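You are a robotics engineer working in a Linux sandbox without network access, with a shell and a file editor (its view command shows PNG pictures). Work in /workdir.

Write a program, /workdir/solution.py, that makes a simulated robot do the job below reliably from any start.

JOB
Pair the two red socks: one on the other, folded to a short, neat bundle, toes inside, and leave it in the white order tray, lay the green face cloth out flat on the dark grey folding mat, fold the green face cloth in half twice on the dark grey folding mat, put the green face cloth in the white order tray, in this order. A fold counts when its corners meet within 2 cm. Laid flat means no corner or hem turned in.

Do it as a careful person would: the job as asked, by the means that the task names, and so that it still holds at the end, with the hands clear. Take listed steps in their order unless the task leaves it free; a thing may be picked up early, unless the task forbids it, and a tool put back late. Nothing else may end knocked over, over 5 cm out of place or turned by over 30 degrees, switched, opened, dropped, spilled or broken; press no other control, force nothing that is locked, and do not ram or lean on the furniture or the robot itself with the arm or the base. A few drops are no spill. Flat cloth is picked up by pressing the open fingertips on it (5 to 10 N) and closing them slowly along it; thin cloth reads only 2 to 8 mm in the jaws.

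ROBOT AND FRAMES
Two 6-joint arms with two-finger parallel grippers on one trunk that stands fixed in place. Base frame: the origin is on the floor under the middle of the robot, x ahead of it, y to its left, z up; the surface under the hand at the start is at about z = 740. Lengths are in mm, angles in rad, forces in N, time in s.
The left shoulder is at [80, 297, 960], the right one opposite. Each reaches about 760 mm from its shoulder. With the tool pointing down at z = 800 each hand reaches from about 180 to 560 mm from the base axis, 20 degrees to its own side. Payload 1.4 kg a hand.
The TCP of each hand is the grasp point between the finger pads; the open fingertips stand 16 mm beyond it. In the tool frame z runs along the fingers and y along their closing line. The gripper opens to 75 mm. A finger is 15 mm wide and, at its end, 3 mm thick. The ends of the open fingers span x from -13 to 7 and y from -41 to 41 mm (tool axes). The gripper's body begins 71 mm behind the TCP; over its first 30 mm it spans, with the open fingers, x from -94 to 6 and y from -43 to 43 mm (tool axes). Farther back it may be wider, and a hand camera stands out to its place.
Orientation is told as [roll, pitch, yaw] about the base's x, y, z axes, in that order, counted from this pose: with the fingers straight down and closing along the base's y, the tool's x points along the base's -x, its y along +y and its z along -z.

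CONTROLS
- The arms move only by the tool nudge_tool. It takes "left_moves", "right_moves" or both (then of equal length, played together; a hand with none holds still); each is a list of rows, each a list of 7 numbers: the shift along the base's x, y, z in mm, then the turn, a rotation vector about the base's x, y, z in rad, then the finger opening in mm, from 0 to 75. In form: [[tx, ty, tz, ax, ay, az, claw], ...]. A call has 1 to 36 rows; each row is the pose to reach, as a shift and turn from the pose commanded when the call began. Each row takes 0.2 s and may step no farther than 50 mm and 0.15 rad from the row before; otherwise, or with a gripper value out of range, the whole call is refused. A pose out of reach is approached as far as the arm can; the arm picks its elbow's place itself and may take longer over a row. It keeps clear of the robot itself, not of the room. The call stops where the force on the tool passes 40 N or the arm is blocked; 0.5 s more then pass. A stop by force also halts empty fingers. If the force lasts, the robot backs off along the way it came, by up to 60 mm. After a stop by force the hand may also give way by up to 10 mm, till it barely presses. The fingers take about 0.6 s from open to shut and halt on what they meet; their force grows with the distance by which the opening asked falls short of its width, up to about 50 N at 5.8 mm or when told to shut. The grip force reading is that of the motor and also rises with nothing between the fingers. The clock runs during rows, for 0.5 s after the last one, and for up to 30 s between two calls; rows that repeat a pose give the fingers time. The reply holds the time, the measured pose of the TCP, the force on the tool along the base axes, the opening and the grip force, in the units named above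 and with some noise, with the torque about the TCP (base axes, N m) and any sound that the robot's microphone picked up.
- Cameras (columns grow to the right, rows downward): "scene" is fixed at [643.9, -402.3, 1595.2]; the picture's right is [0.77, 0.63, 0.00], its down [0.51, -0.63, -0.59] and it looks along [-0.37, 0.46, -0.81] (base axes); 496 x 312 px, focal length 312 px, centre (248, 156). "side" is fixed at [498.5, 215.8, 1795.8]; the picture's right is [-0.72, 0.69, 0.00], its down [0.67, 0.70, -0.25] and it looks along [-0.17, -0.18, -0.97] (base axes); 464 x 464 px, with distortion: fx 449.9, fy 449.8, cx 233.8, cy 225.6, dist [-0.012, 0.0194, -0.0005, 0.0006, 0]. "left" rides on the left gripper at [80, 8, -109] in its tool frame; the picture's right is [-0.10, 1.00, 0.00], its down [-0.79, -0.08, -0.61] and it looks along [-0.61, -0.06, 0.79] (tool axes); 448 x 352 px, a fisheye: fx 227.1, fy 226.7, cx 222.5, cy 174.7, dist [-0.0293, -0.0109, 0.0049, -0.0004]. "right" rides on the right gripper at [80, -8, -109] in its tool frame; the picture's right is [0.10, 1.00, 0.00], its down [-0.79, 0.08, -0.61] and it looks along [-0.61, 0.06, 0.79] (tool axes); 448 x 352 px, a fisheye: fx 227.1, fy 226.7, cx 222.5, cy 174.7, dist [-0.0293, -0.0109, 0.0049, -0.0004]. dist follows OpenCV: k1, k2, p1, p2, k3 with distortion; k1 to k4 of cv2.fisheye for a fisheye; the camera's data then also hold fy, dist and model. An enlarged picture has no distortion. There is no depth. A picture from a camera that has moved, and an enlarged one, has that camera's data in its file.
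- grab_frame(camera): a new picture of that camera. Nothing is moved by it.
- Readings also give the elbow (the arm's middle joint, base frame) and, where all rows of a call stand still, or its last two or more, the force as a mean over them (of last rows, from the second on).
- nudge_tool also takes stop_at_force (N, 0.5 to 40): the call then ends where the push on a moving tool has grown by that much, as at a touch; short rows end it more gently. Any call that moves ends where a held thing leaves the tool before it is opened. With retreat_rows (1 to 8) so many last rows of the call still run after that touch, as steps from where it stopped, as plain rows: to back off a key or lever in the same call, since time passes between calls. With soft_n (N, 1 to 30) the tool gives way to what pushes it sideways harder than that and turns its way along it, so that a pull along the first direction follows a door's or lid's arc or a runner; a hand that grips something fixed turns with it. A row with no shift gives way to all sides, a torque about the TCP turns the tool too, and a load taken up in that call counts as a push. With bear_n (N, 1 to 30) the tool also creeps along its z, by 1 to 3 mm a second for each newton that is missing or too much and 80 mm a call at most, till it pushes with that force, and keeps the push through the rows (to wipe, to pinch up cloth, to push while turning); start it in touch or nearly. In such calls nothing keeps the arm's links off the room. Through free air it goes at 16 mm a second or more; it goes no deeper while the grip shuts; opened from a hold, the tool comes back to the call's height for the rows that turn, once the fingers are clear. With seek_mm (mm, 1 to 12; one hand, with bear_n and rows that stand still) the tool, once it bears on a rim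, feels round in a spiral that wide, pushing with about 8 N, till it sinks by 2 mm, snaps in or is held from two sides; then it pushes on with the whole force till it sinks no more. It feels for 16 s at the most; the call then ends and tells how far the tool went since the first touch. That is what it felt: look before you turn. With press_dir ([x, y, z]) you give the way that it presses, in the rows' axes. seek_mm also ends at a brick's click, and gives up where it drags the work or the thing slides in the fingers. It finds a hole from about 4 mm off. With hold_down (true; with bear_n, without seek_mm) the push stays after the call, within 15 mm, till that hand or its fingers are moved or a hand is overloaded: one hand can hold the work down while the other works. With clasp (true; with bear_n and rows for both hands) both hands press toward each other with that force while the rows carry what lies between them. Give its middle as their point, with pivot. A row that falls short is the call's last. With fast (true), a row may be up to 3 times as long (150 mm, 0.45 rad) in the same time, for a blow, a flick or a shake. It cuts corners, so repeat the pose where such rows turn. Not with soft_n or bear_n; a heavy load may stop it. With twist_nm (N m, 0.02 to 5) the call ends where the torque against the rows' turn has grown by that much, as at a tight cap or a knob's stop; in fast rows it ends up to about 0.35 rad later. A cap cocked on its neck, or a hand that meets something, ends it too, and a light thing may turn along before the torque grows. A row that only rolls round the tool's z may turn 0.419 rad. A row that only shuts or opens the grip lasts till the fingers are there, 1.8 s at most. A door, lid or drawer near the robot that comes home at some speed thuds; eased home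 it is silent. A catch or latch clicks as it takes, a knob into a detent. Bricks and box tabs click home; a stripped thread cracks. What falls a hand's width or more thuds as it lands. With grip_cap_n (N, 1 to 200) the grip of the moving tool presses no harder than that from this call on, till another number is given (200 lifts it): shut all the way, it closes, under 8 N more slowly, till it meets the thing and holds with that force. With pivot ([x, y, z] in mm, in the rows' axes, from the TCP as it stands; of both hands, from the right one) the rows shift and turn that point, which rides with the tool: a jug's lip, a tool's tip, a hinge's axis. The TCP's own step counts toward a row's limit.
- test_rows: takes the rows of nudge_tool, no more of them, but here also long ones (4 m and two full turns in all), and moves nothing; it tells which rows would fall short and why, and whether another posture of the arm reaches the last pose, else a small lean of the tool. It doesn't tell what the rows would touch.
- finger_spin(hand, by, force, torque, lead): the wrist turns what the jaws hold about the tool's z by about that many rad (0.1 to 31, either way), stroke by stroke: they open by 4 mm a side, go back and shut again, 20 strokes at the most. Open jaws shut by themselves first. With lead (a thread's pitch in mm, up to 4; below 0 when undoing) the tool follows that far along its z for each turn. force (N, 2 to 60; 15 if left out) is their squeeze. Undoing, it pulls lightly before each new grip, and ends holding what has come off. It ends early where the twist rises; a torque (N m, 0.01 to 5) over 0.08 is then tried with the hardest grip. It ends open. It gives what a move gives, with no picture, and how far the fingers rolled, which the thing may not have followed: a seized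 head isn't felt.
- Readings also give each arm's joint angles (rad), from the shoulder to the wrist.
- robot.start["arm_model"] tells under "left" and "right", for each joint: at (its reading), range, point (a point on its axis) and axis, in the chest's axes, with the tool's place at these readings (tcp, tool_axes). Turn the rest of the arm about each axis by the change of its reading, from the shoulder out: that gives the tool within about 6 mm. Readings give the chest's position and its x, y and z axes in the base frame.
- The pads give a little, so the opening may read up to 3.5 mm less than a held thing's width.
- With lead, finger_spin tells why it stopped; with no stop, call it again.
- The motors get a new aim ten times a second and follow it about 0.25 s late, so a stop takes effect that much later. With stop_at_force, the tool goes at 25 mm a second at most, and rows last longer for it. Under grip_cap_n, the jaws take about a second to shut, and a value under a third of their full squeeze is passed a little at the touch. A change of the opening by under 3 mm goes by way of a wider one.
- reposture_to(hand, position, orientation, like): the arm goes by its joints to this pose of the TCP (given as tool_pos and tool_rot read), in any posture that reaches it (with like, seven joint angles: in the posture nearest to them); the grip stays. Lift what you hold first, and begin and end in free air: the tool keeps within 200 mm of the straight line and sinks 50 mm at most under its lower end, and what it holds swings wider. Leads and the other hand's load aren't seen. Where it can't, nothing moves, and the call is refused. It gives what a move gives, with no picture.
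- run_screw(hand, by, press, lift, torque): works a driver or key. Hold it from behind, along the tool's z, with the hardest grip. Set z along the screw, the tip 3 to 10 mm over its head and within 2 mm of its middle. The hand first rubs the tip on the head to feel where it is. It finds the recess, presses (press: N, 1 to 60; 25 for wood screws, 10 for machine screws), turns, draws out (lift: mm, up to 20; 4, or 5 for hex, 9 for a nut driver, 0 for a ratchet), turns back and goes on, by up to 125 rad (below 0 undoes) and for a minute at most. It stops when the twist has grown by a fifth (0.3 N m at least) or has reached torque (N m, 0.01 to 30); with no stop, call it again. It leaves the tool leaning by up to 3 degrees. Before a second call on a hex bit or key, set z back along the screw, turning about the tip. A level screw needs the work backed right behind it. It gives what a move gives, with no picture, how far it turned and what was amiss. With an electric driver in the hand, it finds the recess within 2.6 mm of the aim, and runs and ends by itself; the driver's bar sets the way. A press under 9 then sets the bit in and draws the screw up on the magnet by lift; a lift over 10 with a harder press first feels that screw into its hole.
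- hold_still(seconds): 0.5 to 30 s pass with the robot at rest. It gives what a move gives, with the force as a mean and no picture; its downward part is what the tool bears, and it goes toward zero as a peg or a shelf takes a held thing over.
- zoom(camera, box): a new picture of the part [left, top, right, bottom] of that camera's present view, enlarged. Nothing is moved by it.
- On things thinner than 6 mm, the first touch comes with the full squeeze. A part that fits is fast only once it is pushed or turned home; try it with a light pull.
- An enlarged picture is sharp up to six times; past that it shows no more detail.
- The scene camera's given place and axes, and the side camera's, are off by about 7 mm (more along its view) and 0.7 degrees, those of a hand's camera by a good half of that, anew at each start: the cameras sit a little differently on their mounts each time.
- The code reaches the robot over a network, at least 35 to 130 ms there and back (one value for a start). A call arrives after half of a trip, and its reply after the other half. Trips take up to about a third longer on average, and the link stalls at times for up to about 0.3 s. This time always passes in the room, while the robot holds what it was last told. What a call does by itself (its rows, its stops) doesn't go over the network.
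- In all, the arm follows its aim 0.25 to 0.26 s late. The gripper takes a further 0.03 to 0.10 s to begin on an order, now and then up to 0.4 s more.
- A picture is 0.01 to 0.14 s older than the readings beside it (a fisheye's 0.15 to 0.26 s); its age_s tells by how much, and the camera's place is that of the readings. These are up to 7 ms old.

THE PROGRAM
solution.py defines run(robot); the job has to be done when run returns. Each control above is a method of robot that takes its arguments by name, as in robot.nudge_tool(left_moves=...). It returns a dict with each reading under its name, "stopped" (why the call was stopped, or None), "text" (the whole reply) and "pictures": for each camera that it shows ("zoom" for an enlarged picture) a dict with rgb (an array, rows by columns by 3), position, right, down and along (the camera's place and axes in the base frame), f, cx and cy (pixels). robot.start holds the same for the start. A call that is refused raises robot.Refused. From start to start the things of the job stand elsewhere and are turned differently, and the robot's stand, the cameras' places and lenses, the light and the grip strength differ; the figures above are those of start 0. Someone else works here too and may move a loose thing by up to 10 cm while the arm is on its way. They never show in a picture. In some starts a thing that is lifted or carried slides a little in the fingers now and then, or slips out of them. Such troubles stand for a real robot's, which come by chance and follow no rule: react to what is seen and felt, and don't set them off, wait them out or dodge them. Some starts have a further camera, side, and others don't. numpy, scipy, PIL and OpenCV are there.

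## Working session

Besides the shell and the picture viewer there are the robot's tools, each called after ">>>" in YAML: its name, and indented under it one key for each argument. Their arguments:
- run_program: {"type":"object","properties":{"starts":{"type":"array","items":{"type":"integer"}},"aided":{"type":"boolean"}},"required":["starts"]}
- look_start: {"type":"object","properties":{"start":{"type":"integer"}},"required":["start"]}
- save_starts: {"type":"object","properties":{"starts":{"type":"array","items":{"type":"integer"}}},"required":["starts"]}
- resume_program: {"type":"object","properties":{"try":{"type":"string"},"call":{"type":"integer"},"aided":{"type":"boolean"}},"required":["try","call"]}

Start 0 reads:
clock: 0.0
left_tool_pos: [366.3, 241.9, 955.0]
left_tool_rot: [0.0, 0.0, -0.007]
left_contact_force: [0.3, -0.2, -0.9]
left_ft_torque: [-0.02, -0.02, 0.01]
left_finger_gap: 75.0
left_gripper_force: 0.0
left_joint angles: [0.166, 0.321, 0.0, 1.55, 1.271, 1.571, 0.157]
left_elbow: [163.1, 284.4, 1208.7]
right_tool_pos: [267.4, -58.7, 954.4]
right_tool_rot: [-0.009, -0.007, 0.012]
right_contact_force: [-0.6, 0.3, -0.1]
right_ft_torque: [0.0, -0.01, 0.04]
right_finger_gap: 75.0
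right_gripper_force: 0.1
right_joint angles: [0.771, 0.297, 0.0, 1.583, 1.264, 1.581, 0.759]
right_elbow: [130.4, -233.3, 1212.1]
chest position: [-0.1, -0.0, 959.9]
chest axes: [[1.0, 0.0, 0.0], [0.0, 1.0, 0.0], [0.0, 0.0, 1.0]]
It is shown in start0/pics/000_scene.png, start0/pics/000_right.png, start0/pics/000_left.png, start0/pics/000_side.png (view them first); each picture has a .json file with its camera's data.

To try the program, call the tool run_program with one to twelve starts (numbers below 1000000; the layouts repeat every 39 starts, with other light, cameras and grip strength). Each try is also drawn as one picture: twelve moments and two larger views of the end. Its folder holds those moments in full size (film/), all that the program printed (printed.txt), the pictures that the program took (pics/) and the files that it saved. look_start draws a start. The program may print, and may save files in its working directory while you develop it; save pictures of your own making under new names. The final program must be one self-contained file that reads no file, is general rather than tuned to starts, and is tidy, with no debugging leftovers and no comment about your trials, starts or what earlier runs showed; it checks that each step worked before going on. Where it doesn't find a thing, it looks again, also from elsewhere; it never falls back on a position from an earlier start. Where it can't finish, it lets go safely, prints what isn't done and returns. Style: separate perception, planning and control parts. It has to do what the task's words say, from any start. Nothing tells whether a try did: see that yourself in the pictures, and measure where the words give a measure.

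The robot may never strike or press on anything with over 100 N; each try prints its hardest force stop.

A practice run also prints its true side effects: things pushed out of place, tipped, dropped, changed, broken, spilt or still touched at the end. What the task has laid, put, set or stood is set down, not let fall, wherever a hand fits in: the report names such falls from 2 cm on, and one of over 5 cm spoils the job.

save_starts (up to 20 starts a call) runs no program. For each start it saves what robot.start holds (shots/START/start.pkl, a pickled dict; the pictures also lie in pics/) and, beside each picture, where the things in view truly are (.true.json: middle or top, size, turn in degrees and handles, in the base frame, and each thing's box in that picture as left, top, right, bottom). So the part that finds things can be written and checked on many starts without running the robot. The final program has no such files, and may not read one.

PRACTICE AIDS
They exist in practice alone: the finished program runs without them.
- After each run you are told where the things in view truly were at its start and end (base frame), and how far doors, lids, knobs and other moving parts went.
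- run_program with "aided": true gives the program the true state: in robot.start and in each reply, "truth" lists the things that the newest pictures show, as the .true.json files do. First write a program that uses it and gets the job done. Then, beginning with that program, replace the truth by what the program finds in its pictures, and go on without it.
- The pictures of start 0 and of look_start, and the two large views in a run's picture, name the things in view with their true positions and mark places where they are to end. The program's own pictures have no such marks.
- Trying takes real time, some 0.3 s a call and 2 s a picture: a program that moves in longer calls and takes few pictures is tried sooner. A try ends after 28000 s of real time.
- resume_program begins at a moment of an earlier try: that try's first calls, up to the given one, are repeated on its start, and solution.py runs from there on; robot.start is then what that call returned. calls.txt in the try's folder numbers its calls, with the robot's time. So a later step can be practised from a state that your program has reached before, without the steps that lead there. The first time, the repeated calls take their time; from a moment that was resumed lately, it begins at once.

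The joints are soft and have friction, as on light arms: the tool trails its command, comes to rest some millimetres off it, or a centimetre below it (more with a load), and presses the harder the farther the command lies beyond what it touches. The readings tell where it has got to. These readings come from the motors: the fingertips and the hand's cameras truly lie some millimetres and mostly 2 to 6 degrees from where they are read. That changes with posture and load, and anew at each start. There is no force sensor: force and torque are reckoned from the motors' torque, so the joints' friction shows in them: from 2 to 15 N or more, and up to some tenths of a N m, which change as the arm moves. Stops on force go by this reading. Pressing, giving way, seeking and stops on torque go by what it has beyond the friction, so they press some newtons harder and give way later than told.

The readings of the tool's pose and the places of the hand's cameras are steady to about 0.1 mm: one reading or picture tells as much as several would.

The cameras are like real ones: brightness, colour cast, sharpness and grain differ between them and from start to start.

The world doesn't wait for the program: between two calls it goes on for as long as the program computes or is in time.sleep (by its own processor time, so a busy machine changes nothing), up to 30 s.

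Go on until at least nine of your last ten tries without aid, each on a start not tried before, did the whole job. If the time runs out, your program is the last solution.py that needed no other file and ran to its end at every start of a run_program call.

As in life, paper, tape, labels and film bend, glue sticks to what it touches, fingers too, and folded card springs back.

```bash
cd /workdir; ls -la . start0 start0/pics; cat start0/pics/*.json | head -100; nproc; free -g; python3 -c "import sys, numpy, scipy, cv2, PIL; print(sys.version, numpy.__version__, scipy.__version__, cv2.__version__, PIL.__version__)"
```

```text
.:
total 16
drwxr-xr-x  4 agent agent 4096 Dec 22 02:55 .
drwxr-xr-x 22 root  root  4096 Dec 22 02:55 ..
drwxr-xr-x  2 agent agent 4096 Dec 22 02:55 pics
drwxr-xr-x  3 agent agent 4096 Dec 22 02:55 start0

start0:
total 12
drwxr-xr-x 3 agent agent 4096 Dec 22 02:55 .
drwxr-xr-x 4 agent agent 4096 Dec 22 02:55 ..
drwxr-xr-x 2 agent agent 4096 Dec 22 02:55 pics

start0/pics:
total 876
drwxr-xr-x 2 agent agent   4096 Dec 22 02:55 .
drwxr-xr-x 3 agent agent   4096 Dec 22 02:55 ..
-rw-r--r-- 1 agent agent    274 Jan  1  1970 000_left.json
-rw-r--r-- 1 agent agent 186572 Jan  1  1970 000_left.png
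-rw-r--r-- 1 agent agent    272 Jan  1  1970 000_right.json
-rw-r--r-- 1 agent agent 188599 Jan  1  1970 000_right.png
-rw-r--r-- 1 agent agent    194 Jan  1  1970 000_scene.json
-rw-r--r-- 1 agent agent 228782 Jan  1  1970 000_scene.png
-rw-r--r-- 1 agent agent    274 Jan  1  1970 000_side.json
-rw-r--r-- 1 agent agent 261523 Jan  1  1970 000_side.png
{"position": [286.0, 250.4, 1065.7], "right": [0.1044, 0.9946, 0.0006], "down": [0.7874, -0.083, 0.6109], "along": [0.6075, -0.0632, -0.7918], "f": 227.1, "cx": 222.5, "cy": 174.7, "fy": 226.7, "dist": [-0.0293, -0.0109, 0.0049, -0.0004], "model": "fisheye", "age_s": 0.232}{"position": [186.6, -66.2, 1062.6], "right": [-0.11, 0.9939, -0.0084], "down": [0.7821, 0.0917, 0.6163], "along": [0.6133, 0.0612, -0.7874], "f": 227.1, "cx": 222.5, "cy": 174.7, "fy": 226.7, "dist": [-0.0293, -0.0109, 0.0049, -0.0004], "model": "fisheye", "age_s": 0.24}{"position": [643.9, -402.3, 1595.2], "right": [0.7749, 0.6321, 0.0], "down": [0.5111, -0.6265, -0.5884], "along": [-0.372, 0.4559, -0.8086], "f": 311.6, "cx": 248.0, "cy": 156.0, "age_s": 0.04}{"position": [498.5, 215.8, 1795.8], "right": [-0.7217, 0.6922, 0.0], "down": [0.6699, 0.6984, -0.2518], "along": [-0.1743, -0.1817, -0.9678], "f": 449.9, "cx": 233.8, "cy": 225.6, "fy": 449.8, "dist": [-0.012, 0.0194, -0.0005, 0.0006, 0], "model": "radial", "age_s": 0.054}2
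               total        used        free      shared  buff/cache   available
Mem:               3           0           3           0           0           3
Swap:              0           0           0
3.13.15 (main, Aug  5 2026, 12:25:43) [GCC 15.3.0] 2.3.5 1.16.1 4.12.0 12.3.0
```

View /workdir/start0/pics/000_scene.png

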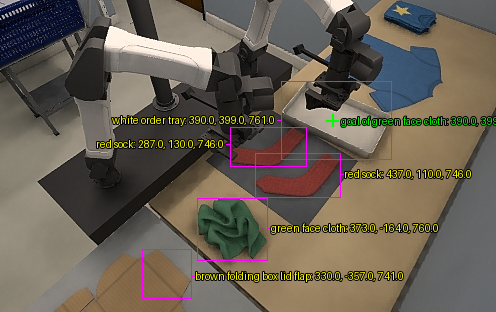

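View /workdir/start0/pics/000_side.png

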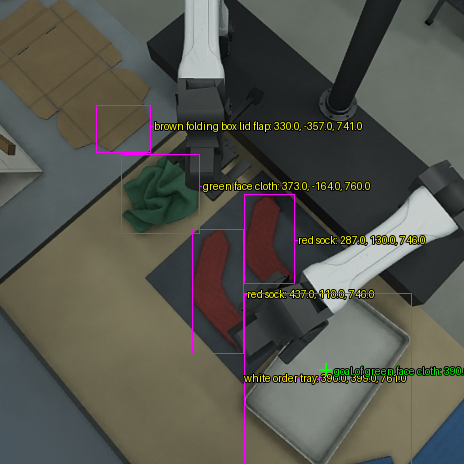

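View /workdir/start0/pics/000_left.png

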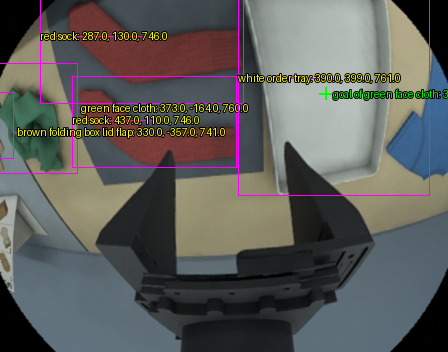

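View /workdir/start0/pics/000_right.png

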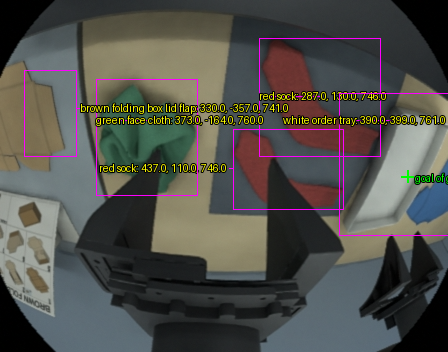

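>>> save_starts:
  starts: [0,1,2,3,4,5,6,7,8,9,10,11,12,13,14,15,16,17,18,19]

```text
shots/0: start.pkl, pics/000_scene.true.json, pics/000_right.true.json, pics/000_left.true.json, pics/000_side.true.json
shots/1: start.pkl, pics/000_scene.true.json, pics/000_right.true.json, pics/000_left.true.json, pics/000_side.true.json
shots/2: start.pkl, pics/000_scene.true.json, pics/000_right.true.json, pics/000_left.true.json, pics/000_side.true.json
shots/3: start.pkl, pics/000_scene.true.json, pics/000_right.true.json, pics/000_left.true.json, pics/000_side.true.json
shots/4: start.pkl, pics/000_scene.true.json, pics/000_right.true.json, pics/000_left.true.json, pics/000_side.true.json
shots/5: start.pkl, pics/000_scene.true.json, pics/000_right.true.json, pics/000_left.true.json, pics/000_side.true.json
shots/6: start.pkl, pics/000_scene.true.json, pics/000_right.true.json, pics/000_left.true.json, pics/000_side.true.json
shots/7: start.pkl, pics/000_scene.true.json, pics/000_right.true.json, pics/000_left.true.json, pics/000_side.true.json
shots/8: start.pkl, pics/000_scene.true.json, pics/000_right.true.json, pics/000_left.true.json, pics/000_side.true.json
shots/9: start.pkl, pics/000_scene.true.json, pics/000_right.true.json, pics/000_left.true.json, pics/000_side.true.json
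shots/10: start.pkl, pics/000_scene.true.json, pics/000_right.true.json, pics/000_left.true.json, pics/000_side.true.json
shots/11: start.pkl, pics/000_scene.true.json, pics/000_right.true.json, pics/000_left.true.json, pics/000_side.true.json
shots/12: start.pkl, pics/000_scene.true.json, pics/000_right.true.json, pics/000_left.true.json, pics/000_side.true.json
shots/13: start.pkl, pics/000_scene.true.json, pics/000_right.true.json, pics/000_left.true.json, pics/000_side.true.json
shots/14: start.pkl, pics/000_scene.true.json, pics/000_right.true.json, pics/000_left.true.json, pics/000_side.true.json
shots/15: start.pkl, pics/000_scene.true.json, pics/000_right.true.json, pics/000_left.true.json, pics/000_side.true.json
shots/16: start.pkl, pics/000_scene.true.json, pics/000_right.true.json, pics/000_left.true.json, pics/000_side.true.json
shots/17: start.pkl, pics/000_scene.true.json, pics/000_right.true.json, pics/000_left.true.json, pics/000_side.true.json
shots/18: start.pkl, pics/000_scene.true.json, pics/000_right.true.json, pics/000_left.true.json, pics/000_side.true.json
shots/19: start.pkl, pics/000_scene.true.json, pics/000_right.true.json, pics/000_left.true.json, pics/000_side.true.json
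```

```bash
cd /workdir; ls shots shots/0 shots/0/pics 2>/dev/null; ls pics; 
```

```text
shots:
0
1
10
11
12
13
14
15
16
17
18
19
2
3
4
5
6
7
8
9

shots/0:
pics
start.pkl

shots/0/pics:
000_left.json
000_left.png
000_left.true.json
000_right.json
000_right.png
000_right.true.json
000_scene.json
000_scene.png
000_scene.true.json
000_side.json
000_side.png
000_side.true.json
```

>>> save_starts:
  starts: [20,21,22,23,24,25,26,27,28,29,30,31,32,33,34,35,36,37,38]

```text
shots/20: start.pkl, pics/000_scene.true.json, pics/000_right.true.json, pics/000_left.true.json, pics/000_side.true.json
shots/21: start.pkl, pics/000_scene.true.json, pics/000_right.true.json, pics/000_left.true.json, pics/000_side.true.json
shots/22: start.pkl, pics/000_scene.true.json, pics/000_right.true.json, pics/000_left.true.json, pics/000_side.true.json
shots/23: start.pkl, pics/000_scene.true.json, pics/000_right.true.json, pics/000_left.true.json, pics/000_side.true.json
shots/24: start.pkl, pics/000_scene.true.json, pics/000_right.true.json, pics/000_left.true.json, pics/000_side.true.json
shots/25: start.pkl, pics/000_scene.true.json, pics/000_right.true.json, pics/000_left.true.json, pics/000_side.true.json
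shots/26: start.pkl, pics/000_scene.true.json, pics/000_right.true.json, pics/000_left.true.json, pics/000_side.true.json
shots/27: start.pkl, pics/000_scene.true.json, pics/000_right.true.json, pics/000_left.true.json, pics/000_side.true.json
shots/28: start.pkl, pics/000_scene.true.json, pics/000_right.true.json, pics/000_left.true.json, pics/000_side.true.json
shots/29: start.pkl, pics/000_scene.true.json, pics/000_right.true.json, pics/000_left.true.json, pics/000_side.true.json
shots/30: start.pkl, pics/000_scene.true.json, pics/000_right.true.json, pics/000_left.true.json, pics/000_side.true.json
shots/31: start.pkl, pics/000_scene.true.json, pics/000_right.true.json, pics/000_left.true.json, pics/000_side.true.json
shots/32: start.pkl, pics/000_scene.true.json, pics/000_right.true.json, pics/000_left.true.json, pics/000_side.true.json
shots/33: start.pkl, pics/000_scene.true.json, pics/000_right.true.json, pics/000_left.true.json, pics/000_side.true.json
shots/34: start.pkl, pics/000_scene.true.json, pics/000_right.true.json, pics/000_left.true.json, pics/000_side.true.json
shots/35: start.pkl, pics/000_scene.true.json, pics/000_right.true.json, pics/000_left.true.json, pics/000_side.true.json
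shots/36: start.pkl, pics/000_scene.true.json, pics/000_right.true.json, pics/000_left.true.json, pics/000_side.true.json
shots/37: start.pkl, pics/000_scene.true.json, pics/000_right.true.json, pics/000_left.true.json, pics/000_side.true.json
shots/38: start.pkl, pics/000_scene.true.json, pics/000_right.true.json, pics/000_left.true.json, pics/000_side.true.json
```

```bash
cd /workdir; cat shots/0/pics/000_scene.true.json; echo; python3 -c "
import pickle
s=pickle.load(open('shots/0/start.pkl','rb'))
for k,v in s.items():
    if k=='pictures':
        for c,p in v.items():
            print(c,{kk:(vv if kk!='rgb' else vv.shape) for kk,vv in p.items()})
    else: print(k,':',v)
"
```

```text
{"time_s": 0.0, "things": [{"name": "white order tray", "top": [390.0, 399.0, 745.0], "size": [198.0, 328.0], "yaw": 97.0}, {"name": "red sock", "centre": [287.0, 130.0, 746.0], "corners": [[186.0, 26.0, 747.0], [231.0, 14.0, 747.0], [352.0, 267.0, 748.0], [295.0, 267.0, 749.0]], "top_z": 754.0, "box": [230, 127, 306, 166]}, {"name": "red sock", "centre": [437.0, 110.0, 746.0], "corners": [[336.0, 6.0, 747.0], [381.0, -6.0, 747.0], [502.0, 247.0, 748.0], [445.0, 247.0, 749.0]], "top_z": 754.0, "box": [255, 153, 340, 197]}, {"name": "green face cloth", "centre": [373.0, -164.0, 760.0], "corners": [[269.0, -166.0, 755.0], [435.0, -234.0, 758.0], [481.0, -123.0, 743.0], [341.0, -74.0, 745.0]], "top_z": 795.0, "box": [197, 198, 267, 260]}, {"name": "dark grey folding mat", "top": [350.0, 130.0, 742.0], "size": [330.0, 390.0], "yaw": 90.0}, {"name": "white order tray", "centre": [390.0, 399.0, 761.0], "size": [210.0, 340.0, 40.0], "yaw": -83.0, "tilt": 1, "foot_top_z": [740.0, 782.0], "box": [281, 81, 391, 159]}, {"name": "brown folding box lid flap", "centre": [330.0, -357.0, 741.0],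 "handles": [[330.0, -342.0, 741.0]], "moves": "turns", "axis": [1.0, 0.0, 0.0], "pivot": [330.0, -379.0, 741.0], "now": 0.0, "shut_open": [90.0, 0.0], "box": [142, 249, 191, 298]}]}
stopped : None
text : clock: 0.0
left_tool_pos: [366.3, 241.9, 955.0]
left_tool_rot: [0.0, 0.0, -0.007]
left_contact_force: [0.3, -0.2, -0.9]
left_ft_torque: [-0.02, -0.02, 0.01]
left_finger_gap: 75.0
left_gripper_force: 0.0
left_joint angles: [0.166, 0.321, 0.0, 1.55, 1.271, 1.571, 0.157]
left_elbow: [163.1, 284.4, 1208.7]
right_tool_pos: [267.4, -58.7, 954.4]
right_tool_rot: [-0.009, -0.007, 0.012]
right_contact_force: [-0.6, 0.3, -0.1]
right_ft_torque: [0.0, -0.01, 0.04]
right_finger_gap: 75.0
right_gripper_force: 0.1
right_joint angles: [0.771, 0.297, 0.0, 1.583, 1.264, 1.581, 0.759]
right_elbow: [130.4, -233.3, 1212.1]
chest position: [-0.1, -0.0, 959.9]
chest axes: [[1.0, 0.0, 0.0], [0.0, 1.0, 0.0], [0.0, 0.0, 1.0]]
clock : 0.0
left_tool_pos : [366.3, 241.9, 955.0]
left_tool_rot : [0.0, 0.0, -0.007]
left_contact_force : [0.3, -0.2, -0.9]
left_ft_torque : [-0.02, -0.02, 0.01]
left_finger_gap : 75.0
left_gripper_force : 0.0
left_joint angles : [0.166, 0.321, 0.0, 1.55, 1.271, 1.571, 0.157]
left_elbow : [163.1, 284.4, 1208.7]
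right_tool_pos : [267.4, -58.7, 954.4]
right_tool_rot : [-0.009, -0.007, 0.012]
right_contact_force : [-0.6, 0.3, -0.1]
right_ft_torque : [0.0, -0.01, 0.04]
right_finger_gap : 75.0
right_gripper_force : 0.1
right_joint angles : [0.771, 0.297, 0.0, 1.583, 1.264, 1.581, 0.759]
right_elbow : [130.4, -233.3, 1212.1]
chest position : [-0.1, -0.0, 959.9]
chest axes : [[1.0, 0.0, 0.0], [0.0, 1.0, 0.0], [0.0, 0.0, 1.0]]
scene {'position': array([ 643.9, -402.3, 1595.2]), 'right': array([0.7749, 0.6321, 0.    ]), 'down': array([ 0.5111, -0.6265, -0.5884]), 'along': array([-0.372 ,  0.4559, -0.8086]), 'f': 311.6, 'cx': 248.0, 'cy': 156.0, 'age_s': 0.04, 'rgb': (312, 496, 3)}
right {'position': array([ 186.6,  -66.2, 1062.6]), 'right': array([-0.11  ,  0.9939, -0.0084]), 'down': array([0.7821, 0.0917, 0.6163]), 'along': array([ 0.6133,  0.0612, -0.7874]), 'f': 227.1, 'cx': 222.5, 'cy': 174.7, 'fy': 226.7, 'dist': array([-0.0293, -0.0109,  0.0049, -0.0004]), 'model': 'fisheye', 'age_s': 0.24, 'rgb': (352, 448, 3)}
left {'position': array([ 286. ,  250.4, 1065.7]), 'right': array([1.044e-01, 9.946e-01, 6.000e-04]), 'down': array([ 0.7874, -0.083 ,  0.6109]), 'along': array([ 0.6075, -0.0632, -0.7918]), 'f': 227.1, 'cx': 222.5, 'cy': 174.7, 'fy': 226.7, 'dist': array([-0.0293, -0.0109,  0.0049, -0.0004]), 'model': 'fisheye', 'age_s': 0.232, 'rgb': (352, 448, 3)}
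side {'position': array([ 498.5,  215.8, 1795.8]), 'right': array([-0.7217,  0.6922,  0.    ]), 'down': array([ 0.6699,  0.6984, -0.2518]), 'along': array([-0.1743, -0.1817, -0.9678]), 'f': 449.9, 'cx': 233.8, 'cy': 225.6, 'fy': 449.8, 'dist': array([-0.012 ,  0.0194, -0.0005,  0.0006,  0.    ]), 'model': 'radial', 'age_s': 0.054, 'rgb': (464, 464, 3)}
arm_model : {'left': {'at': [0.16546, 0.32184, 0.0, 1.54898, 1.27147, 1.57045, 0.15778], 'range': [[-2.58309, 3.01942], [-1.53589, 2.05949], [0.0, 0.0], [0.03491, 3.05433], [-1.53589, 1.53589], [0.03491, 3.10669], [-2.05949, 2.05949]], 'point': [[60.0, 300.0, -40.9], [79.7, 296.7, 0.0], [79.7, 296.7, 0.0], [162.1, 282.9, 250.4], [410.4, 241.5, 235.3], [449.4, 235.0, 161.3], [410.4, 241.5, 126.0]], 'axis': [[0.0, 0.0, -1.0], [0.1646, 0.9864, 0.0], [0.0, 0.0, 0.0], [0.1646, 0.9864, 0.0], [0.1646, 0.9864, 0.0], [0.9864, -0.1646, -0.0007], [0.0007, 0.0002, 1.0]], 'slides': [False, False, False, False, False, False, False], 'tcp': [366.3, 241.8, -4.9], 'tool_axes': [[-1.0, 0.0076, 0.0007], [0.0076, 1.0, -0.0002], [-0.0007, -0.0002, -1.0]]}, 'right': {'at': [0.77091, 0.29706, 0.0, 1.58232, 1.26292, 1.58162, 0.75904], 'range': [[-2.58309, 3.01942], [-1.53589, 2.05949], [0.0, 0.0], [0.03491, 3.05433], [-1.53589, 1.53589], [0.03491, 3.10669], [-2.05949, 2.05949]], 'point': [[60.0, -300.0, -40.9], [74.3, -286.0, 0.0], [74.3, -286.0, 0.0], [129.7, -232.2, 252.4], [310.2, -56.8, 235.2], [338.5, -29.4, 161.2], [310.5, -57.2, 125.9]], 'axis': [[0.0, 0.0, 1.0], [-0.6968, 0.7172, 0.0], [0.0, 0.0, 0.0], [-0.6968, 0.7172, 0.0], [-0.6968, 0.7172, 0.0], [-0.7172, -0.6968, 0.0008], [0.007, -0.0083, -0.9999]], 'slides': [False, False, False, False, False, False, False], 'tcp': [267.4, -58.8, -5.4], 'tool_axes': [[-0.9999, -0.012, -0.0069], [-0.012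, 0.9999, -0.0084], [0.007, -0.0083, -0.9999]]}}
```

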